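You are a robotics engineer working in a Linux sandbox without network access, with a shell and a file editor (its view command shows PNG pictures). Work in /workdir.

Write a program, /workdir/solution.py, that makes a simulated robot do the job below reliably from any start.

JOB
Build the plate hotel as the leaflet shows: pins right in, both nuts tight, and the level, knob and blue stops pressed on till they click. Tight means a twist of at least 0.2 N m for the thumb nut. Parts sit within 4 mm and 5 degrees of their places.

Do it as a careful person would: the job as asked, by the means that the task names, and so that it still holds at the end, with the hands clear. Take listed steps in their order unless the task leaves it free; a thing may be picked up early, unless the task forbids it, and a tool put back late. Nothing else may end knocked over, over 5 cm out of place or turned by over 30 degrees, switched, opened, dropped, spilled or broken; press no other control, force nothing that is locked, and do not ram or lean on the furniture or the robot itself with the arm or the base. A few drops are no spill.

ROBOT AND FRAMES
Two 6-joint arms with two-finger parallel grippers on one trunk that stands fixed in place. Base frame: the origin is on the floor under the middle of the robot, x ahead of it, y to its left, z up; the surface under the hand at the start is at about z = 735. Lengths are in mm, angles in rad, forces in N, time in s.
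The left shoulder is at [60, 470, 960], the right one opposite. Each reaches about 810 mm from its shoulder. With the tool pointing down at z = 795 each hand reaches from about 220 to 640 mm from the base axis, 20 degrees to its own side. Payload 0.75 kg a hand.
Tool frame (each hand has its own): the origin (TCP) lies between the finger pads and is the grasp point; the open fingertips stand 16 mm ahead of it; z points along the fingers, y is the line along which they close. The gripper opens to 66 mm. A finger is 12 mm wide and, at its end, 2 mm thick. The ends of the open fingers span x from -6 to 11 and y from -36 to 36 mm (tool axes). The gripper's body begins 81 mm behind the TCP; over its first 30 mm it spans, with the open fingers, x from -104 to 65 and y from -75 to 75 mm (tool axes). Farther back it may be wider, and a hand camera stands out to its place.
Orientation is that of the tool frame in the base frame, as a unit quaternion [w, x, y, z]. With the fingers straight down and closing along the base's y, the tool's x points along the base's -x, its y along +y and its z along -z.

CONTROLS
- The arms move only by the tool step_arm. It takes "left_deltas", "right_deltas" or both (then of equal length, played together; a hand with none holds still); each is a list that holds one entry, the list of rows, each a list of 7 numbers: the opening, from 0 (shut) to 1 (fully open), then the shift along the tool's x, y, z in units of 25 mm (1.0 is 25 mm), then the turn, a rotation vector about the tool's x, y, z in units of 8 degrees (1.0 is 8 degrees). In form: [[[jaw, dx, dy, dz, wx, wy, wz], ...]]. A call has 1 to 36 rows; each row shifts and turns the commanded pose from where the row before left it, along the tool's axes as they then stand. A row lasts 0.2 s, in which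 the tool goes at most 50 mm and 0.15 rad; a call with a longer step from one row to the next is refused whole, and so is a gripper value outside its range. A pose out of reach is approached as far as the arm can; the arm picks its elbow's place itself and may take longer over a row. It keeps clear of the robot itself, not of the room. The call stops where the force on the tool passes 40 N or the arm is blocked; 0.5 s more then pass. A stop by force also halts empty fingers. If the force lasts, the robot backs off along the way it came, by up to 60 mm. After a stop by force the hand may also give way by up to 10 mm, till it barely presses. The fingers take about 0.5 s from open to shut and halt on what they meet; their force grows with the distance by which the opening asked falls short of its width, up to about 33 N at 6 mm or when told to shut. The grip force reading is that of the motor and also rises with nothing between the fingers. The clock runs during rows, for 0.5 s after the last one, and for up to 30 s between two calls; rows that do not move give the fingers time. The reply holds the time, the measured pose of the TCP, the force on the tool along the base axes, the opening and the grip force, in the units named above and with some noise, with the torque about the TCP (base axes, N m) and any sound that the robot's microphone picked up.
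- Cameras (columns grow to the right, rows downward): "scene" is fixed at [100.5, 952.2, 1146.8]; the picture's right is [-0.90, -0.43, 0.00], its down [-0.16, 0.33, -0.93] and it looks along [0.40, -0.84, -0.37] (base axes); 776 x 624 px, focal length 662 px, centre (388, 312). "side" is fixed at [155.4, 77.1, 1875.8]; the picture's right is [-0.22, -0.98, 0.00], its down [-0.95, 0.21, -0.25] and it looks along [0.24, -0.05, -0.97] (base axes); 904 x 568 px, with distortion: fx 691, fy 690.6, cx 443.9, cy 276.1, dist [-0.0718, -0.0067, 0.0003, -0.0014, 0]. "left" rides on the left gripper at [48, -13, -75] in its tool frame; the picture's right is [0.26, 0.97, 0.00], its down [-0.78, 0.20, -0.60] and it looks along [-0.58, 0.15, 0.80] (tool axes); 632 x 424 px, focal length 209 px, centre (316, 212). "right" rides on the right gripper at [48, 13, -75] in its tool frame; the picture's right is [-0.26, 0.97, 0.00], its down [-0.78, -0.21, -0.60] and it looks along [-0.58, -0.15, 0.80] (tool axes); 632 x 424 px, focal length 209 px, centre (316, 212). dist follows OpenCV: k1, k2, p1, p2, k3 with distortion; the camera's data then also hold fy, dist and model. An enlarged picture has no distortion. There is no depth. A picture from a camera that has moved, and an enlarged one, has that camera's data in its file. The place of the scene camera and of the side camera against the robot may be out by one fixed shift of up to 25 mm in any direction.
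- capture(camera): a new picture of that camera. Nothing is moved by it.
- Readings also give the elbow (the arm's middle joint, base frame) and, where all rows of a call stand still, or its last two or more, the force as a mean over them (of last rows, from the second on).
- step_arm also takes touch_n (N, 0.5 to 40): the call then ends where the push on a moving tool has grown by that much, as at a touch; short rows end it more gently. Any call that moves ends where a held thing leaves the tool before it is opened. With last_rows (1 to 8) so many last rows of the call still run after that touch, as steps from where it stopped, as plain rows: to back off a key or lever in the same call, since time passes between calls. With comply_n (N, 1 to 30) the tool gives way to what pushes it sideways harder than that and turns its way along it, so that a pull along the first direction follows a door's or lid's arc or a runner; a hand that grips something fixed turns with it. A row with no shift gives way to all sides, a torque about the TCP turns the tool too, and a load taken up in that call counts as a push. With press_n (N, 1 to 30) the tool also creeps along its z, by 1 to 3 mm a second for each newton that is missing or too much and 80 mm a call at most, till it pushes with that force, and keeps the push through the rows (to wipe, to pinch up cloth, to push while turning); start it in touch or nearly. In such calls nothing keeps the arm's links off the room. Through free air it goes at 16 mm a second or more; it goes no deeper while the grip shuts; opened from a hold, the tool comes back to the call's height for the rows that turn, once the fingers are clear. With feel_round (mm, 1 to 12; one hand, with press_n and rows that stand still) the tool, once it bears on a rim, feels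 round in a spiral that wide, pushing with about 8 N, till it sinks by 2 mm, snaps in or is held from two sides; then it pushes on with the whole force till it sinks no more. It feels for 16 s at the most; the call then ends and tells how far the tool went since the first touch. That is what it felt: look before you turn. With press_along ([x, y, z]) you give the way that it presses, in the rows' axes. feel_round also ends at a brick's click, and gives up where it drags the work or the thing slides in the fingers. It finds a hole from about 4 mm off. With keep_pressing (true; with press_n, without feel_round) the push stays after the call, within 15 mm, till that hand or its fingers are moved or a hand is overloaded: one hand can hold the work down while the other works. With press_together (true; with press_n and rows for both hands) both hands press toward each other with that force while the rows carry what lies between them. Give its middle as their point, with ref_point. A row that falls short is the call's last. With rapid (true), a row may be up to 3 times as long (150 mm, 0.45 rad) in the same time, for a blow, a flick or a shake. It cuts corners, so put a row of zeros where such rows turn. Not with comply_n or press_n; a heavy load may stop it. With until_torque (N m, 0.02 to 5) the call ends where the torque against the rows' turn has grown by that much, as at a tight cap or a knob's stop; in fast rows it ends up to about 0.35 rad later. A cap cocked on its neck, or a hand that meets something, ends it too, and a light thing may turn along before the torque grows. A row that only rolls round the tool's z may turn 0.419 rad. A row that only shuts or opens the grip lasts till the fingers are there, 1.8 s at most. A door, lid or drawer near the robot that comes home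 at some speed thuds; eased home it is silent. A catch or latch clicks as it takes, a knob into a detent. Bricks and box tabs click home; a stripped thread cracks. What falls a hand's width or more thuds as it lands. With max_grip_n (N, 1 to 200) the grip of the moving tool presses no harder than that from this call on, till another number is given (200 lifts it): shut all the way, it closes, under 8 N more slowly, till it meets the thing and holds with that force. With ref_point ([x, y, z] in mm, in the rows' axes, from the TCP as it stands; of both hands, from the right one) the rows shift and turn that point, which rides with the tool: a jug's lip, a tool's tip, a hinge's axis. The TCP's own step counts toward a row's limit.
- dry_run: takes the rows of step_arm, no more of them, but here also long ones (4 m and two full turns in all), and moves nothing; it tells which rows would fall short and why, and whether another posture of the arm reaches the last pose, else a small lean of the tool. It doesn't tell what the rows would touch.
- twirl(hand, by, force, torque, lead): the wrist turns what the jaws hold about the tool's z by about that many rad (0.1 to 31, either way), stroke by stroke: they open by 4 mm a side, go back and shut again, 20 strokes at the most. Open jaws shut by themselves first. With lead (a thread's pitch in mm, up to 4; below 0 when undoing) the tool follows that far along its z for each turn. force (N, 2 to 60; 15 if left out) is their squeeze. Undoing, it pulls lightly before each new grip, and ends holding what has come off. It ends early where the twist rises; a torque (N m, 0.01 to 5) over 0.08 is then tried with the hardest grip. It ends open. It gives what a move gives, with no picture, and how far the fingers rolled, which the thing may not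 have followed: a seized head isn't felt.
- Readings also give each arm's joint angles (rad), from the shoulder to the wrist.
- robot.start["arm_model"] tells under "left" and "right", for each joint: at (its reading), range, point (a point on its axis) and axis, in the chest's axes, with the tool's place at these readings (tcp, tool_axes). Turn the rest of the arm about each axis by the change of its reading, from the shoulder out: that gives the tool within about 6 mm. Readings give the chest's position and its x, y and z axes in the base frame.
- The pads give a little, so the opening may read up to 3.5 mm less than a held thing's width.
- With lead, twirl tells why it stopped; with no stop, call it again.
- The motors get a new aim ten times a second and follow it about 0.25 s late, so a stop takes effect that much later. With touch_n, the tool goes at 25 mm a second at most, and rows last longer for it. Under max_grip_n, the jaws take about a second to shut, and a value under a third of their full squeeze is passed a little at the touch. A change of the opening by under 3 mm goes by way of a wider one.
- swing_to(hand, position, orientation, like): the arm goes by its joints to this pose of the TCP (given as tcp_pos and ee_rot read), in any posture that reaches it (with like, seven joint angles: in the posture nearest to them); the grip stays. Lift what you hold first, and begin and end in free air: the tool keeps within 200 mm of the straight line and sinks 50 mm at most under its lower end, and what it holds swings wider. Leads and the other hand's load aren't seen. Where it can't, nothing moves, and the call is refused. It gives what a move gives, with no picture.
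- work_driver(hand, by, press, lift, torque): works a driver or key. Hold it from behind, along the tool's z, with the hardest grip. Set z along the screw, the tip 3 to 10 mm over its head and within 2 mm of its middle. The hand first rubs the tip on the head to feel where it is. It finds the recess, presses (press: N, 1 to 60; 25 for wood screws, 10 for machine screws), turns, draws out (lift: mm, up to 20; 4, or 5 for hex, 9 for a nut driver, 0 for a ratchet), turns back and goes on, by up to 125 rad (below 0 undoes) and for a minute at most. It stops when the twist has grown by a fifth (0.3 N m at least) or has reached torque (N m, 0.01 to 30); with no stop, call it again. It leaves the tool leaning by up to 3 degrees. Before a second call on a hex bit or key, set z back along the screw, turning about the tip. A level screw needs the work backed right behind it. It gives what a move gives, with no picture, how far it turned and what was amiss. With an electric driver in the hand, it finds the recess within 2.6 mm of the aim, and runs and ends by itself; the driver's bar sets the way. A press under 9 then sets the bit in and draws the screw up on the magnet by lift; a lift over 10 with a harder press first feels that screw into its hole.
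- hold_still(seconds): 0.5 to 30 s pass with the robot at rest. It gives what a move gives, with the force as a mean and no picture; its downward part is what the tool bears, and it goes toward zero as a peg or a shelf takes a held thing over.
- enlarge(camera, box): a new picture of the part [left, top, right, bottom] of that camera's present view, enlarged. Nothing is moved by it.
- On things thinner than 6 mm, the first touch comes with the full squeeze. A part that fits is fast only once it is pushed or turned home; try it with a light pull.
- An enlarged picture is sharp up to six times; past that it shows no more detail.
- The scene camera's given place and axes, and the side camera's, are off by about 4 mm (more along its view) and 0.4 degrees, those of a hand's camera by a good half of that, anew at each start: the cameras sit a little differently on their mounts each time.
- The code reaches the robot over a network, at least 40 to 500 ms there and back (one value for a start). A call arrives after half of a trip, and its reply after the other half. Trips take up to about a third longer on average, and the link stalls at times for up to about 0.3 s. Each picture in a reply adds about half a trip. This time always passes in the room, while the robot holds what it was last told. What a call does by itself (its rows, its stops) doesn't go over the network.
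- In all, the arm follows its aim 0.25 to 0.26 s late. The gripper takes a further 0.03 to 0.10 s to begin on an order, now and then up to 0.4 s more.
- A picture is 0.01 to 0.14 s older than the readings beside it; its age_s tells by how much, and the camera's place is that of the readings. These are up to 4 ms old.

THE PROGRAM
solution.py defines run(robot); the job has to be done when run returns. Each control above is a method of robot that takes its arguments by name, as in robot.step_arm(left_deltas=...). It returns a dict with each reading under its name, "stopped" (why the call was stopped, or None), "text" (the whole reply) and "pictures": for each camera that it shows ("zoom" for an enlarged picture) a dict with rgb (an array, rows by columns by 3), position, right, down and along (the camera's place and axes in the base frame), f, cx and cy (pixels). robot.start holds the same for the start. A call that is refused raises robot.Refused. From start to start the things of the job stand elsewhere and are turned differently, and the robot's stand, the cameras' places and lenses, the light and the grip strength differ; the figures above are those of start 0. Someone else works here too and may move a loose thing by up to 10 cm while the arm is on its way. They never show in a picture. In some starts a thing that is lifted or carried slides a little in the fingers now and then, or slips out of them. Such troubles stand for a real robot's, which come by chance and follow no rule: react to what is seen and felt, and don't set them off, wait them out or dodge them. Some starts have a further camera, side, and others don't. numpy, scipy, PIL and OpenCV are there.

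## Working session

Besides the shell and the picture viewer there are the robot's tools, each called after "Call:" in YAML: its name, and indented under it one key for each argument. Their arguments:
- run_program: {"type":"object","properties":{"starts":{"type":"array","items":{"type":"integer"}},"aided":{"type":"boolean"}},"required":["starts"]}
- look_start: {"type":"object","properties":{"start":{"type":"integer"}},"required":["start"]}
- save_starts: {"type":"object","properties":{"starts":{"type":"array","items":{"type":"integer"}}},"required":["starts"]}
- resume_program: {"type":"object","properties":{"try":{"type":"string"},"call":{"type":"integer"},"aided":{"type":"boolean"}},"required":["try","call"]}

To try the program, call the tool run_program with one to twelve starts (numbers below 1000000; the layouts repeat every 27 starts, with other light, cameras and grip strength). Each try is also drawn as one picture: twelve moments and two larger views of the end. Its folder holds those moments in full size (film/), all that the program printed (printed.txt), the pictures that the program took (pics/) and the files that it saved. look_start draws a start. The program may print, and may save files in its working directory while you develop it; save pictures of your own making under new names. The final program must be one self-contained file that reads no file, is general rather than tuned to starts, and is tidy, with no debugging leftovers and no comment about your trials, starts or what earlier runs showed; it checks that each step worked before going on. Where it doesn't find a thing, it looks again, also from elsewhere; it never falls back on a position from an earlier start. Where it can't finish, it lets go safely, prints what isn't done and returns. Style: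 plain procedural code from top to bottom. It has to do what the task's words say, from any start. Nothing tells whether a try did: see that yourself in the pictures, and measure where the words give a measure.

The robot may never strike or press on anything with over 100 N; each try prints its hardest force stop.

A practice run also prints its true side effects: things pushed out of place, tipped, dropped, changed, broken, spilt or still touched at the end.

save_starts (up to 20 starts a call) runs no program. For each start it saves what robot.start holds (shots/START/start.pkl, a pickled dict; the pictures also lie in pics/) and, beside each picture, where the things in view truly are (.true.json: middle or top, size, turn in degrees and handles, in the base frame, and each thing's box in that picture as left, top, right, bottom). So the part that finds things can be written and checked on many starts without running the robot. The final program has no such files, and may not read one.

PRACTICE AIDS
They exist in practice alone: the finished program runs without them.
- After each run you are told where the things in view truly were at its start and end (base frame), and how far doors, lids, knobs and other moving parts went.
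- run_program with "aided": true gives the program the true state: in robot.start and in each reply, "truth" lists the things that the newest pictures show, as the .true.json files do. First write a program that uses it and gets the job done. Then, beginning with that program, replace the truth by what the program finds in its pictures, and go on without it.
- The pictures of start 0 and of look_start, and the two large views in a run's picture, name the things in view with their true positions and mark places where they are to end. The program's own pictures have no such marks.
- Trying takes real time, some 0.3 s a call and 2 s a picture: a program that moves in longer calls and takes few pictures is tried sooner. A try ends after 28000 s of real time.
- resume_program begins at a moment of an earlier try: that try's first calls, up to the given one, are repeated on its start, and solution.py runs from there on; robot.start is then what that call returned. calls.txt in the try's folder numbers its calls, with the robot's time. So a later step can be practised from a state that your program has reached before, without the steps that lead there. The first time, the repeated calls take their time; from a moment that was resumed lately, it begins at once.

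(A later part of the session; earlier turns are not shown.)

```bash
cd /workdir; ls; wc -l src/*.py dev/*.py; cat src/a_base.py src/b_shape.py src/c_parts.py
```

```text
data
dev
pics
runs
shots
solution.py
src
start0
v
   82 src/a_base.py
  133 src/b_shape.py
  113 src/c_parts.py
  138 src/d_fit.py
  114 src/e_track.py
  166 src/f_arm.py
  152 src/g_plan.py
  120 src/h_look.py
  202 src/i_find.py
  138 src/j_grip.py
    9 src/z_run.py
    6 dev/build.py
   49 dev/dims.py
   11 dev/draw.py
   24 dev/errfit.py
   38 dev/geo1.py
   37 dev/geo2.py
   27 dev/geo3.py
   65 dev/kin0.py
    6 dev/load.py
   71 dev/models0.py
   11 dev/mont.py
   22 dev/ortho.py
   18 dev/t_col.py
   34 dev/t_find.py
   49 dev/t_plan.py
   19 dev/top.py
   15 dev/x_survey.py
 1869 total
"""Builds the plate hotel.

The hand cameras fit edge models of the parts to their pictures. Every grip and
every fit is planned against a model of the room, steered by those pictures and
checked before the next one begins. Lengths are in mm, angles in rad.
"""
import itertools
from types import SimpleNamespace as Record

import cv2
import numpy as np
from numpy import cos, pi, radians, sin
from numpy.linalg import inv, norm
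from scipy.spatial import ConvexHull
from scipy.spatial.transform import Rotation

cv2.setNumThreads(1)
EX, EY, EZ = np.eye(3)


# ---------------------------------------------------------------- poses

def rot_x(a):
    return np.array([[1, 0, 0], [0, cos(a), -sin(a)], [0, sin(a), cos(a)]])


def rot_y(a):
    return np.array([[cos(a), 0, sin(a)], [0, 1, 0], [-sin(a), 0, cos(a)]])


def rot_z(a):
    return np.array([[cos(a), -sin(a), 0], [sin(a), cos(a), 0], [0, 0, 1]])


def turn(vector):
    return cv2.Rodrigues(np.array(vector, float))[0]


def turn_vector(R):
    return Rotation.from_matrix(R[:3, :3]).as_rotvec()


def pose(R=np.eye(3), p=(0, 0, 0)):
    T = np.eye(4)
    T[:3, :3] = R
    T[:3, 3] = p
    return T


def shift(x, y=None, z=None):
    return pose(p=x if y is None else (x, y, z))


def twist_pose(d):
    return pose(turn(d[3:]), d[:3])


def twist_of(T):
    return np.r_[T[:3, 3], turn_vector(T)]


def apply(T, points):
    return np.asarray(points, float) @ T[:3, :3].T + T[:3, 3]


def blend(A, B, t):
    return pose(A[:3, :3] @ turn(t * turn_vector(A[:3, :3].T @ B[:3, :3])),
                A[:3, 3] + t * (B[:3, 3] - A[:3, 3]))


def unit(v):
    return v / np.maximum(norm(v, axis=-1, keepdims=True), 1e-12)


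def wrap(a):
    return (a + pi) % (2 * pi) - pi


def yaw_of(T):
    return np.arctan2(T[1, 0], T[0, 0])


# ---------------------------------------------------------------- shapes
# A shape is a set of convex solids. Its edge samples are rows of
# [point, tangent, normal of one face, normal of the other, solid, smooth].

def axis_frame(axis):
    """Maps (u, v, along) to x, y, z for a solid drawn out along x, y or z."""
    return {"x": np.array([EY, EZ, EX]), "y": np.array([EX, EZ, EY]), "z": np.eye(3)}[axis]


def hull(corners, step=2.5):
    """The convex solid with these corners."""
    corners = np.array(corners, float)
    skin = ConvexHull(corners)
    planes, rows = skin.equations * [1, 1, 1, -1], []
    for i, k in itertools.product(range(len(planes)), range(3)):
        j = skin.neighbors[i, k]
        n1, n2 = planes[i, :3], planes[j, :3]
        if i < j and n1 @ n2 < 0.9999:
            a, b = corners[np.delete(skin.simplices[i], k)]
            count = int(round(norm(b - a) / step - 0.3))
            rows += [np.r_[a + (b - a) * (m + 0.5) / count, unit(b - a), n1, n2, 0, n1 @ n2 > 0.9]
                     for m in range(count)]
    return Record(planes=np.unique(planes.round(5), axis=0), samples=np.array(rows).reshape(-1, 14),
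                  cones=[], corners=corners)


def prism(axis, outline, lo, hi, step=2.5):
    """A convex outline drawn out from lo to hi along the axis."""
    return hull(np.array([(*p, h) for p in outline for h in (lo, hi)]) @ axis_frame(axis), step)


def box(x0, x1, y0, y1, z0, z1, step=2.5):
    x0, x1, y0, y1 = min(x0, x1), max(x0, x1), min(y0, y1), max(y0, y1)
    return prism("z", [(x0, y0), (x1, y0), (x1, y1), (x0, y1)], z0, z1, step)


def circle_samples(F, centre, r, h, n1, n2, smooth, step=1.5):
    a = np.linspace(0, 2 * pi, max(12, int(2 * pi * r / step)), endpoint=False)
    out = np.c_[cos(a), sin(a), 0 * a]
    return np.c_[(out * r + [*centre, h]) @ F, np.c_[-sin(a), cos(a), 0 * a] @ F,
                 (out * n1[0] + EZ * n1[1]) @ F, (out * n2[0] + EZ * n2[1]) @ F,
                 0 * a, smooth + 0 * a]


def lathe(axis, centre, profile):
    """A convex round solid; the profile lists (radius, height) from bottom to top."""
    F, P = axis_frame(axis), np.array(profile, float)
    side = np.diff(P, axis=0)
    normals = np.vstack([[0, -1], unit(np.c_[side[:, 1], -side[:, 0]]), [0, 1]])
    samples = [circle_samples(F, centre, *P[i], normals[i], normals[i + 1],
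                              normals[i] @ normals[i + 1] > 0.6) for i in range(len(P))]
    a = np.arange(8) * pi / 4
    ring = np.c_[cos(a), sin(a)] * P[:, 0].max() + centre
    solid = prism(axis, ring, P[0, 1], P[-1, 1], step=1e3)
    solid.samples = np.vstack(samples)
    solid.cones = [(F, np.array([*centre, 0.0]), P[i], P[i + 1], normals[i + 1])
                   for i in range(len(side)) if norm(side[i]) > 2]
    return solid


def rounded(r, lo, hi, below, above):
    """The profile of a cylinder whose rims are rounded by these radii."""
    arc = radians([15, 45, 75])
    bottom = [(r - below * (1 - sin(a)), lo + below * (1 - cos(a))) for a in [0, *arc[1:2], pi / 2]]
    top = [(r - above * (1 - cos(a)), hi - above * (1 - sin(a))) for a in [0, *arc[1:2], pi / 2]]
    return (bottom if below else [(r, lo)]) + (top if above else [(r, hi)])


def hole(axis, centre, r, h, facing):
    """The rim of a hole in a face that looks along (+1) or against (-1) the axis."""
    samples = circle_samples(axis_frame(axis), centre, r, h, (0, facing), (0, facing), 0)
    return Record(planes=None, samples=samples, cones=[])


def make_shape(items):
    solids = [s for s in items if s.planes is not None]
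    samples, cones = [], []
    for i, item in enumerate(solids + [s for s in items if s.planes is None]):
        samples.append(item.samples + np.eye(14)[12] * i)
        cones += [(i, *c) for c in item.cones]
    shape = Record(planes=np.vstack([s.planes for s in solids]), cones=cones,
                   first=np.cumsum([0] + [len(s.planes) for s in solids[:-1]]),
                   corners=[s.corners for s in solids])
    shape.lo, shape.hi = np.vstack(shape.corners).min(0), np.vstack(shape.corners).max(0)
    S = np.vstack(samples)
    point, n1, n2 = S[:, :3], S[:, 6:9], S[:, 9:12]
    past1, past2 = [depth_outside(shape, point + 0.4 * (a - b)) < 0 for a, b in ((n1, n2), (n2, n1))]
    outside = depth_outside(shape, point + 0.4 * (n1 + n2)) > 0
    seam = ((n1 * n2).sum(1) < 0.6) & outside & (past1 != past2)
    shape.all_samples = S
    shape.kept = (outside | (past1 != past2)) & ~seam
    shape.samples = S[shape.kept]
    return shape


def depth_outside(shape, points):
    """About how far the points lie outside the shape (negative inside)."""
    height = points @ shape.planes[:, :3].T - shape.planes[:, 3]
    return np.maximum.reduceat(height, shape.first, axis=1).min(1)


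def sight_blocked(shape, eye, points, grow=-0.2):
    """For each point and solid, whether the solid stands between the eye and the point."""
    N = shape.planes[:, :3].astype(np.float32)
    room = (shape.planes[:, 3] + grow - N @ eye).astype(np.float32)
    rate = (points - eye).astype(np.float32) @ N.T
    t = room / np.where(np.abs(rate) < 1e-6, 1e-6, rate)
    enter = np.maximum.reduceat(np.where(rate <= -1e-6, t, 0), shape.first, axis=1)
    leave = np.minimum.reduceat(np.where(rate > -1e-6, t, 1), shape.first, axis=1)
    return enter < np.minimum(leave, 1)


def facing_edges(shape, eye):
    """The edge samples that face the eye (shape frame); the last column marks outlines."""
    S = shape.samples
    view = unit(eye - S[:, :3])
    f1, f2 = (S[:, 6:9] * view).sum(1), (S[:, 9:12] * view).sum(1)
    outline = np.minimum(f1, f2) < 0
    keep = (np.maximum(f1, f2) > 0.02) & (outline | (S[:, 13] == 0))
    rows = [np.c_[S[:, :13], outline][keep]]
    for i, F, centre, a, b, n in shape.cones:
        e = F @ eye - centre
        c = (n @ a - n[1] * e[2]) / max(n[0] * np.hypot(e[0], e[1]), 1e-9)
        if abs(c) < 1:
            count = int(norm(b - a) / 1.5)
            along = a + (b - a) * (np.arange(count)[:, None] + 0.5) / count
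            for angle in np.arctan2(e[1], e[0]) + np.arccos(c) * np.array([1, -1]):
                B = np.array([[cos(angle), sin(angle), 0], EZ])
                rest = np.r_[unit(b - a) @ B @ F, n @ B @ F, n @ B @ F, i, 1]
                rows.append(np.c_[(along @ B + centre) @ F, np.tile(rest, (count, 1))])
    return np.vstack(rows)


# ---------------------------------------------------------------- the kit and the robot's body

TABLE = 735.0
BOTH = (-1, 1)
PAD = np.array([2.8, 0, 11.0])


def peg(centre, r, lo, hi, axis="z"):
    return lathe(axis, centre, [(r, lo), (r, hi - 1.8), (r - 1, hi)])


def foot_solids():
    solids = [box(-165, 165, -100, 100, 0, 14, 4), lathe("z", (-135.3, -59.8), [(16.7, 14), (16.7, 20)]),
              hole("z", (-135.3, -59.8), 13.4, 20, 1)]
    end_wall = (31.3, 14), (31.3, 54), (27.2, 54), (25.5, 51), (25.5, 14)
    long_wall = (14, 14), (14, 54), (9.3, 54), (7.6, 51), (7.6, 14)
    for x, s in itertools.product((-60, 60), BOTH):
        solids += [prism("y", [(x + s * a, z) for a, z in end_wall], 61.8, 89.8),
                   prism("x", [(75.8 + s * a, z) for a, z in long_wall], x - 25.5, x + 25.5),
                   hole("y", (x, 34), 3.5, 75.8 + s * 14, s)]
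    for s in BOTH:
        solids.append(box(138 + s * 18, 138 + s * 15.4, -74.8, -44.8, 14, 30))
        solids += [box(138 + s * 15.4, 138 + s * 2.9, -59.8 + t * 15, -59.8 + t * 12.4, 14, 30) for t in BOTH]
    return solids


def upright_solids():
    solids = [box(-25, 25, -6.9, 6.9, 0, 75.7), box(-9, 9, -6.9, 6.9, 115.8, 146.2),
              box(-9, 9, -6.9, 6.9, 172.3, 185.2), peg((0, 0), 2.9, 185.2, 208)]
    for s in BOTH:
        solids += [box(s * 9, s * 25, -6.9, 6.9, 75.7, 185.2), hole("y", (0, 20), 3.4, s * 6.9, s)]
    for top in (71.7, 142):
        solids.append(box(-19.7, 19.7, -16.4, -13.6, top - 20.3, top))
        solids += [box(s * 16.7, s * 19.7, -13.6, -6.9, top - 20.3, top) for s in BOTH]
    return solids


def nest_solids():
    solids = [box(-15, 15, -85.5, 85.5, 21.8, 29.8), box(-24, 24, -85.5, -81.7, 0, 21.8),
              box(-15, 15, 80.3, 85.5, 0, 21.8), peg((0, -74.6), 2.9, 29.8, 40)]
    for s, (outer, inner) in itertools.product(BOTH, ((-63.2, -44), (73.6, 54.4))):
        solids += [box(s * 15, s * 47, outer, inner, 24.7, 29.4), box(s * 44.6, s * 47, outer, inner, 29.4, 37.1),
                   box(s * 28, s * 44.6, outer, outer - 2.4 * np.sign(outer), 29.4, 37.1)]
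    return solids


def bar_solids():
    return [box(-85, 85, -13, 13, 0, 10), peg((0, 0), 4, 10, 22)] + [hole("z", (x, 0), 4, 10, 1) for x in (-60, 60)]


def pin_solids():
    a = np.arange(6) * pi / 3
    return [prism("y", np.c_[cos(a), sin(a)] * 9.2, -30, 0, 1.5), peg((0, 0), 2.9, 0, 29, "y")]


def post_solids():
    return ([box(-15, 15, -12, 12, 0, 40, 1.5)] + [box(-26.3, 26.3, s * 3.8, s * 6.2, 40, 58, 1.5) for s in BOTH]
            + [box(s * 25, s * 26.3, -3.8, 3.8, 40, 58, 1.5) for s in BOTH])


def finger_solids(s):
    """One finger, in the tool frame, with the gripper shut."""
    def section(z, back, front, outer):
        return [(x, s * y, z) for x in (back, front) for y in (0.095 * (16 - z), outer)]
    knee = section(-39.5, -21.2, 19.2, 25.5)
    return [hull(section(15.7, -1.7, 7.8, 2.0) + knee, 1.0),
            hull(knee + section(-47, -25, 26.5, 27) + section(-53, -26, 26, 27) + section(-59, -21.5, 21.4, 27), 3.0),
            box(-18.9, 18.9, s * 7.7, s * 26.1, -78, -59, 1.0)]


def hand_solids():
    bracket = (-116, -106), (-104, -84), (-60, -100), (-36, -108), (-36, -130), (-72, -132)
    return [box(-31, 31, -76, 76, -95, -74), box(-36, 25, -25, 25, -135, -95), box(30, 68, -27, 27, -90, -64),
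            prism("y", bracket, -26, 26), lathe("z", (0, 0), [(40, -235), (40, -130)])]


def make_kind(solids, rest=np.eye(4), symmetry=1, axis=EZ, grips=(), tilts=(0, 60)):
    """rest is the pose on the table; a grip is (point, closing line, width); tilts bound the tool's lean."""
    return Record(shape=make_shape(solids), rest=rest, grips=grips, tilts=radians(tilts),
                  turns=[pose(turn(axis * 2 * pi * k / symmetry)) for k in range(symmetry)])


def round_kind(solids, height, width):
    return make_kind(solids, symmetry=24, grips=[((0, 0, height), EY, width)], tilts=(0, 55))


HOLDER = [box(-30, 30, -14.2, 14.2, 0, 5.4, 1.5), box(-26.8, 26.8, -6.3, 6.3, 5.4, 17.5, 1.5)]
FINGERS = {s: make_shape(finger_solids(s)) for s in BOTH}
HAND = make_shape(hand_solids())
LIMB = make_shape([lathe("z", (0, 0), [(44, -30), (44, 310)])])
KINDS = {
    "foot": make_kind(foot_solids()),
    "upright": make_kind(upright_solids(), pose(rot_x(-pi / 2), (0, -92.6, 6.9)),
                         grips=[((0, -2, 100), EX, 50)], tilts=(45, 100)),
    "pin": make_kind(pin_solids(), shift(0, 15, 8), 6, EY, [((0, -18, 1), EX, 18.4)], (0, 50)),
    "bar": make_kind(bar_solids(), symmetry=2, grips=[((x, 0, 8), EY, 26) for x in (-22, 22)]),
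    "nut": round_kind([lathe("z", (0, 0), [(7.8, 0), (7.8, 6.8)]), hole("z", (0, 0), 3.1, 18, 1),
                       lathe("z", (0, 0), [(13, 6.8), (13, 17), (12, 18)])], 13, 26),
    "knob": round_kind([lathe("z", (0, 0), [(10.6, 0), (10.6, 14)]),
                        lathe("z", (0, 0), rounded(15.6, 14, 27.5, 1, 2.5))], 21, 31.2),
    "nest": make_kind(nest_solids(), grips=[((0, y, 26), EX, 30) for y in (30, 10)]),
    "stop": round_kind([lathe("z", (0, 0), rounded(8.9, 0, 18, 1, 1.7))], 11.5, 17.8),
    "post": make_kind(post_solids(), symmetry=2, grips=[((0, 0, 34), EY, 24)]),
    "level": round_kind([lathe("z", (0, 0), rounded(12.6, 0, 18, 1, 1)), hole("z", (0, 0), 4.6, 18, 1)], 15, 25.2),
    "holder": make_kind(HOLDER),
    "holder with target": make_kind(HOLDER + [box(-23, 23, -2, 2, 17.5, 66, 1.5)], symmetry=2),
    "target": make_kind([box(-23, 23, -2, 2, 0, 60, 1.5)], grips=[((0, 0, 46), EY, 4)]),
    "leaflet": make_kind([box(-209, 209, 0, 3, 0, 304, 5)], pose(rot_x(radians(-29.5)), (0, 0, 2))),
    "unseen": make_kind([box(170, 900, -800, 800, TABLE, TABLE + 90, 1e3),
                         prism("y", [(620, TABLE), (750, TABLE + 320), (950, TABLE + 320), (950, TABLE)], -800, 800, 1e3)]),
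    "stand": make_kind([box(-300, 170, -690, 690, TABLE - 60, TABLE + 100, 1e3)]
                       + [lathe("z", (60, s * 470), [(95, TABLE + 100), (95, TABLE + 260)]) for s in BOTH]),
}
```

```bash
cd /workdir; cat src/d_fit.py src/e_track.py src/f_arm.py
```

```text
# ---------------------------------------------------------------- fitting shapes to pictures
# Poses here are in the camera's frame: x right, y down, z along the view.

def make_picture(raw):
    rgb = np.asarray(raw["rgb"])[..., :3]
    tone = np.log(cv2.GaussianBlur(rgb.astype(np.float32), (0, 0), 0.7) + 25)
    return Record(rgb=rgb, tone=tone, f=float(raw["f"]), size=np.array(rgb.shape[1::-1]),
                  centre=np.array([raw["cx"], raw["cy"]]) - 0.5,
                  pose=pose(Rotation.from_matrix(np.array([raw["right"], raw["down"], raw["along"]]).T)
                            .as_matrix(), raw["position"]))


def project(picture, points):
    return points[..., :2] / np.maximum(points[..., 2:], 1e-3) * picture.f + picture.centre


def in_picture(picture, points, margin=4):
    uv = project(picture, points)
    return (points[..., 2] > 20) & (uv > margin).all(-1) & (uv < picture.size - 1 - margin).all(-1)


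def read_pixels(image, uv):
    flat = uv.reshape(len(uv), -1, 2).astype(np.float32)
    found = cv2.remap(image, flat, None, cv2.INTER_LINEAR, borderMode=cv2.BORDER_REPLICATE)
    return found.reshape(uv.shape[:-1] + image.shape[2:])


def unhidden(points, blockers):
    """Which camera-frame points no blocker (shape, pose, margin) hides."""
    free = np.ones(len(points), bool)
    for shape, T, margin in blockers:
        back = inv(T)
        eye, local = back[:3, 3], apply(back, points)
        rate = np.where(np.abs(local - eye) < 1e-6, 1e-6, local - eye)
        t = np.sort([(shape.lo - 2 * margin - eye) / rate, (shape.hi + 2 * margin - eye) / rate], axis=0)
        near = free & (np.maximum(t[0].max(1), 0) < np.minimum(t[1].min(1), 1))
        if near.any():
            free[near] = ~sight_blocked(shape, eye, local[near], margin).any(1)
    return free


def edges_in_view(pictures, bodies, T, blockers, spacing=3.5):
    """The visible edge samples of bodies [(shape, pose in T's frame)].

    Rows of [point, tangent, outline, index of the sharpest picture of it, index of the body].
    """
    rows = []
    for i, (shape, B) in enumerate(bodies):
        eye = inv(T @ B)[:3, 3]
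        S = facing_edges(shape, eye)
        X = apply(T @ B, S[:, :3])
        which, scale = np.full(len(S), -1), np.zeros(len(S))
        for k in np.argsort([p.f for p in pictures]):
            seen = in_picture(pictures[k], X)
            which[seen], scale[seen] = k, pictures[k].f / X[seen, 2]
        keep = np.arange(len(S)) * 0.618034 % 1 < 2 * scale / spacing
        if keep.any():
            S, X, which = S[keep], X[keep], which[keep]
            own = sight_blocked(shape, eye, S[:, :3])
            keep = ~(own & (S[:, 12:13] != np.arange(own.shape[1]))).any(1)
            others = [(s, T @ C, -0.2) for j, (s, C) in enumerate(bodies) if j != i]
            keep[keep] = unhidden(X[keep], list(blockers) + others)
            rows.append(np.c_[apply(B, S[:, :3]), S[:, 3:6] @ B[:3, :3].T, S[:, 13], which,
                              np.full(len(S), i)][keep])
    return np.vstack(rows + [np.zeros((0, 9))])


def edge_geometry(picture, S, T):
    """Pixel, normal and the normal's rate of change with a twist of T, for each sample."""
    X, D = apply(T, S[:, :3]), S[:, 3:6] @ T[:3, :3].T
    tangent = D[:, :2] - X[:, :2] * D[:, 2:] / X[:, 2:]
    usable = norm(tangent, axis=1) > 0.25
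    normal = unit(tangent) @ [[0, 1], [-1, 0]]
    slope = np.c_[normal, -(normal * X[:, :2]).sum(1) / X[:, 2]] * picture.f / X[:, 2:] @ T[:3, :3]
    return project(picture, X), normal, np.c_[slope, np.cross(S[:, :3], slope)], usable


def edge_peaks(picture, uv, normal, reach):
    """Where along each normal the picture has an edge, and how distinct it is (0 to 1)."""
    across = np.arange(-reach - 2, reach + 3.0)
    tangent = normal @ [[0, 1], [-1, 0]]
    grid = (uv[:, None, None] + across[None, :, None, None] * normal[:, None, None]
            + np.array([-1.5, 0, 1.5])[None, None, :, None] * tangent[:, None, None])
    tone = read_pixels(picture.tone, grid)
    mean = tone.mean(2)
    step = norm(mean[:, 2:] - mean[:, :-2], axis=2) / 2
    skew = norm(tone[:, 1:-1, 2] - tone[:, 1:-1, 0], axis=2) / 3
    left, mid, right = step[:, :-2], step[:, 1:-1], step[:, 2:]
    peak = (mid >= left) & (mid > right) & (skew[:, 1:-1] < 0.5 * mid + 0.004)
    offset = across[2:-2] + 0.5 * (left - right) / np.minimum(left - 2 * mid + right, -1e-6) * peak
    strength = np.maximum(mid - 0.015, 0)
    return offset, peak * strength / (strength + 0.06)


def edge_equations(pictures, S, T, width):
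    """Soft matches of the samples to picture edges about width pixels off."""
    J, miss, weight = np.zeros((len(S), 6)), np.zeros(len(S)), np.zeros(len(S))
    usable = np.zeros(len(S), bool)
    for k, picture in enumerate(pictures):
        mine = S[:, 7] == k
        if mine.any():
            uv, normal, J[mine], usable[mine] = edge_geometry(picture, S[mine], T)
            offset, strength = edge_peaks(picture, uv, normal, int(2.5 * width + 1))
            belief = strength * np.exp(-0.5 * (offset / width) ** 2)
            total = belief.sum(1)
            miss[mine] = (belief * offset).sum(1) / (total + 1e-9)
            weight[mine] = total / (total + 0.25) * usable[mine]
    return J, miss, weight, usable


def fit_pose(pictures, bodies, T, spread, blockers=(), widths=(6, 4, 3, 2, 1.4, 1), prior=None):
    """Moves T so that the bodies' edges meet those in the pictures.

    spread gives the prior's deviations for a twist of T (or its covariance). Returns the
    pose, its covariance, the share of the outline that was matched and the sample count.
    """
    prior = T if prior is None else prior
    spread = np.asarray(spread, float)
    belief = inv(spread if spread.ndim == 2 else np.diag(spread ** 2))
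    result = Record(pose=T, cov=inv(belief), match=0.0, count=0, score=0.0)
    for stage, width in enumerate(widths):
        if stage % 2 == 0:
            S = edges_in_view(pictures, bodies, T, blockers)
            if len(S) < 8:
                return result
        for _ in range(3):
            J, miss, weight, usable = edge_equations(pictures, S, T, width)
            w = weight / (1.5 * max(width, 1)) ** 2
            info = (J.T * w) @ J + belief
            step = np.linalg.solve(info, J.T @ (w * miss) - belief @ twist_of(inv(prior) @ T))
            T = T @ twist_pose(step)
            if np.abs(J @ step).mean() < 0.05 * width:
                break
    outline = usable & (S[:, 6] > 0)
    return Record(pose=T, cov=inv(info), count=int(outline.sum()), score=float(weight.sum()),
                  match=float((weight[outline] > 0.4).mean()) if outline.any() else 0.0)


# ---------------------------------------------------------------- where everything is
# Arms, cameras and things are nodes of a tree; each has a pose in its parent. One Kalman
# filter holds the errors of all these poses, six for a node. An arm's are its joint offsets.

room = Record()


def adjoint(T):
    A = np.kron(np.eye(2), T[:3, :3])
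    A[:3, 3:] = np.cross(T[:3, 3], T[:3, :3].T).T
    return A


def spread_at(frame, spread):
    """The covariance of a twist whose deviations are given in another frame of the same body."""
    A = adjoint(frame) * spread
    return A @ A.T


def add_node(parent, local, spread, **more):
    count = len(room.cov)
    node = Record(slot=slice(count, count + 6), parent=parent, local=local, basis=np.eye(6), offsets=None)
    vars(node).update(more)
    room.cov = np.pad(room.cov, (0, 6))
    room.cov[node.slot, node.slot] = np.diag(np.square(spread))
    room.nodes.append(node)
    return node


def place(node):
    return node.local if node.parent is None else place(node.parent) @ node.local


def rates(node):
    """How the node's twist, in its own frame, depends on the filter's errors."""
    if node is None:
        return np.zeros((6, len(room.cov)))
    J = adjoint(inv(node.local)) @ rates(node.parent)
    J[:, node.slot] += node.basis
    return J


def relative(node, base):
    """The node's pose as seen from base, and the rates of that pose."""
    Z = place(node) if base is None else inv(place(base)) @ place(node)
    return Z, rates(node) - adjoint(inv(Z)) @ rates(base)


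def correct(H, S, change, cov):
    """Takes in that the quantity with rates H and covariance S changed and now has this covariance."""
    gain = room.cov @ H.T @ inv(S)
    errors = gain @ change
    room.cov = room.cov - gain @ (S - cov) @ gain.T
    room.cov = (room.cov + room.cov.T) / 2
    for node in room.nodes:
        if node.offsets is None:
            node.local = node.local @ twist_pose(errors[node.slot])
        else:
            node.offsets = node.offsets + errors[node.slot]
            node.local = tool_pose(node, node.q + node.offsets)


def measure(node, base, Z, noise):
    """Takes in that the node stands at Z in base, give or take the covariance noise."""
    believed, H = relative(node, base)
    S = H @ room.cov @ H.T + noise
    correct(H, S, twist_of(inv(believed) @ Z), np.zeros((6, 6)))


def loosen(node, noise, kept=1.0):
    """Lets the node's own pose stray by the covariance noise; kept is the share that it remembers."""
    room.cov[node.slot] *= kept
    room.cov[:, node.slot] *= kept
    room.cov[node.slot, node.slot] += noise


def hand_over(node, parent):
    """From now on the node rides with this parent."""
    local, H = relative(node, parent)
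    A = np.eye(len(room.cov))
    A[node.slot] = H
    room.cov = A @ room.cov @ A.T
    node.parent, node.local = parent, local


def add_thing(kind, parent, local, spread=(0,) * 6):
    thing = add_node(parent, local, spread, kind=kind, built=False)
    room.things.append(thing)
    return thing


def shape_of(thing):
    return KINDS[thing.kind].shape


def middle_of(shape):
    return (shape.lo + shape.hi) / 2


def centre_of(thing):
    return apply(place(thing), middle_of(shape_of(thing)))


def upright_frame(thing):
    """The frame at the thing's middle that has the room's axes, in the thing's own frame."""
    return pose(place(thing)[:3, :3].T, middle_of(shape_of(thing)))


def things_of(kind, built=False):
    return [t for t in room.things if t.kind == kind and t.built == built]


def rides_on(thing, node):
    return thing is not None and (thing is node or rides_on(thing.parent, node))
# ---------------------------------------------------------------- the arms
# q holds the six joint angles as the motors read them. The soft joints trail their command
# by a sag and by the friction band, so the command runs that much ahead of the path.

UPPER_ARM, FOREARM, WRIST, BEND, OPEN = 305.85, 300.0, 199.75, 0.19596, 66.0
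LOWEST = np.array([-2.9, -1.7, 0.5, -2.9, 0.22, -2.9])
HIGHEST = np.array([2.9, 1.17, 2.9, 2.9, 2.1, 2.9])
SAG = np.array([0, -15.5, -7, 0, 0, 0]) / 1e3
BAND = np.array([2.0, 10, 5.5, 3.2, 2.3, 3.6]) / 1e3
STIFFNESS = np.array([72, 240, 210, 30, 130, 9]) * 1e3
WANDER = np.array([1.0, 1.0, 1.0, 2.5, 2.0, 2.5]) / 1e3


def link_poses(arm, q):
    s = arm.side
    upper = pose(rot_z(s * q[0]) @ rot_y(q[1] + BEND), (60, -470 * s, 960))
    fore = upper @ pose(rot_y(q[2] - BEND), (0, 0, UPPER_ARM))
    wrist = fore @ pose(rot_z(s * q[3]) @ rot_y(q[4]) @ rot_z(s * q[5]), (0, 0, FOREARM))
    return upper, fore, wrist @ shift(0, 0, WRIST)


def tool_pose(arm, q):
    return link_poses(arm, q)[2]


def jacobian(arm, q):
    """The tool's twist, in its own frame, for a turn of each joint."""
    upper, fore, tool = [inv(tool_pose(arm, q)) @ T for T in link_poses(arm, q)]
    s = arm.side
    axes = np.array([s * upper[:3, :3] @ rot_y(-q[1] - BEND) @ EZ, upper[:3, 1], fore[:3, 1], s * fore[:3, 2],
                     rot_z(-s * q[5]) @ EY, s * EZ])
    points = np.array([upper[:3, 3], upper[:3, 3], fore[:3, 3]] + [-WRIST * EZ] * 3)
    return np.c_[np.cross(points, axes), axes].T


def joints_for(arm, T):
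    """The motor angles that truly bring the tool to T, or None."""
    s, T = arm.side, inv(place(arm.parent)) @ T @ inv(arm.tool.local)
    wrist = T[:3, 3] - WRIST * T[:3, 2] - (60, -470 * s, 960)
    fold = (wrist @ wrist - UPPER_ARM ** 2 - FOREARM ** 2) / (2 * UPPER_ARM * FOREARM)
    if abs(fold) > 1:
        return None
    heading, elbow = np.arctan2(wrist[1], wrist[0]), np.arccos(fold)
    pitch = np.arctan2(norm(wrist[:2]), wrist[2]) - np.arctan2(FOREARM * sin(elbow), UPPER_ARM + FOREARM * fold)
    M = (rot_z(heading) @ rot_y(pitch + elbow)).T @ T[:3, :3]
    q = np.array([s * heading, pitch - BEND, elbow + BEND, s * np.arctan2(M[1, 2], M[0, 2]),
                  np.arccos(np.clip(M[2, 2], -1, 1)), s * np.arctan2(M[2, 1], -M[2, 0])]) - arm.offsets
    return q if (q > LOWEST).all() and (q < HIGHEST).all() else None


def true_pose(arm, q):
    return place(arm.parent) @ tool_pose(arm, q + arm.offsets) @ arm.tool.local


def set_joints(arm, q):
    """Takes in new motor angles. What the offsets do not explain fades as the arm moves."""
    step = twist_of(inv(tool_pose(arm, arm.q)) @ tool_pose(arm, q))
    kept = np.exp(-norm(step[:3]) / 200 - norm(step[3:]) / 0.8)
    arm.q, arm.basis, arm.local = q, jacobian(arm, q + arm.offsets), tool_pose(arm, q + arm.offsets)
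    arm.tool.local = blend(np.eye(4), arm.tool.local, kept)
    noise = (arm.basis * WANDER ** 2) @ arm.basis.T + np.diag([0.2] * 3 + [0] * 3)
    loosen(arm.tool, (1 - kept ** 2) * noise, kept)


def read_joints(arm, reply):
    """The joint readings, refined by the finer reading of the tool's position."""
    q = np.delete(reply[arm.name + "_joint angles"], 2)
    miss = apply(inv(tool_pose(arm, q)), reply[arm.name + "_tcp_pos"])
    J = jacobian(arm, q)[:3]
    return q + J.T @ np.linalg.solve(J @ J.T + 100 * np.eye(3), miss)


def take_reply(reply):
    for arm in room.arms:
        if arm.name + "_tcp_pos" in reply:
            set_joints(arm, read_joints(arm, reply))
            arm.width = float(reply[arm.name + "_grip_width"])
    room.clicks += "click" in reply["text"].lower()
    return reply


def add_arm(name, stand, start):
    base = add_node(stand, np.eye(4), [1.5, 1.5, 1.5, 0.002, 0.002, 0.002])
    arm = add_node(base, np.eye(4), [0.015, 0.02, 0.025, 0.05, 0.06, 0.06], name=name, offsets=np.zeros(6),
                   side=-1 if name == "left" else 1, width=OPEN, jaw=OPEN, band=BAND.copy())
    arm.q = read_joints(arm, start)
    arm.aim, arm.lead = arm.q + SAG, SAG
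    arm.tool = add_node(arm, np.eye(4), [0.8, 0.8, 0.5, 0.003, 0.003, 0.003])
    arm.mount = inv(tool_pose(arm, arm.q)) @ make_picture(start["pictures"][name]).pose
    arm.camera = add_node(arm.tool, arm.mount, [2.5, 2.5, 2.5, 0.005, 0.005, 0.005])
    set_joints(arm, arm.q)
    return arm


def steps_between(arm, a, b, length, angle):
    """Joint angles from a (left out) to b, in steps that move the tool no more than that."""
    count = 1
    while True:
        path = [a + (b - a) * k / count for k in range(count + 1)]
        poses = [tool_pose(arm, q) for q in path]
        moves = np.array([twist_of(inv(A) @ B) for A, B in zip(poses, poses[1:])])
        excess = max(norm(moves[:, :3], axis=1).max() / length, norm(moves[:, 3:], axis=1).max() / angle)
        if excess <= 1:
            return path[1:]
        count = int(count * excess) + 1


def command(arm, aims, **options):
    """Plays these commanded joint angles. Returns False if the robot stopped the move."""
    aims = [q for a, b in zip([arm.aim] + aims, aims) for q in steps_between(arm, a, b, 48, 0.147)]
    for first in range(0, len(aims), 36):
        rows = []
        for q in aims[first:first + 36]:
            step = twist_of(inv(tool_pose(arm, arm.aim)) @ tool_pose(arm, q))
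            rows.append([float(v) for v in (arm.jaw / OPEN, *step[:3] / 25, *step[3:] / radians(8))])
            arm.aim = q
        if take_reply(room.robot.step_arm(**{arm.name + "_deltas": [rows]}, **options))["stopped"]:
            arm.aim, arm.lead = arm.q + SAG, SAG
            return False
    return True


def lead_along(arm, path):
    """The commands that take the joints along the path; the arm's lead is kept up to date."""
    aims, last = [], arm.aim - arm.lead
    for q in path:
        moving = np.abs(q - last) > 4e-4
        arm.lead = np.where(moving, SAG + arm.band * np.sign(q - last), arm.lead)
        last = np.where(moving, q, last)
        aims.append(last + arm.lead)
    return aims


def follow(arm, path):
    """Moves through free air along the path of joint angles."""
    arm.lead = arm.aim - arm.q
    aims = lead_along(arm, path)
    arm.lead = np.clip(arm.lead, SAG - arm.band, SAG + arm.band)
    done = command(arm, aims + aims[-1:])
    arm.aim = arm.q + arm.lead
    return done


def bear_on(arm, path):
    """Commands the path although something may hold the tool back."""
    aims = lead_along(arm, path)
    return command(arm, aims + aims[-1:])


def press(arm, wrench, rows=3):
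    """Pushes with this force and torque (N and N mm, in the tool's frame) from where the tool is."""
    torque = jacobian(arm, arm.q).T @ wrench / STIFFNESS
    arm.lead = SAG + torque + arm.band * np.tanh(torque / arm.band)
    aims = [arm.aim + (arm.q + arm.lead - arm.aim) * (k + 1) / rows for k in range(rows)]
    return command(arm, aims + aims[-1:])


def relax(arm):
    """Takes all push off the tool, which stays where it is."""
    arm.lead = SAG
    command(arm, [(arm.aim + arm.q + SAG) / 2, arm.q + SAG])


def set_jaw(arm, width, rows=1):
    arm.jaw = float(np.clip(width, 0, OPEN))
    command(arm, [arm.aim] * rows)
```

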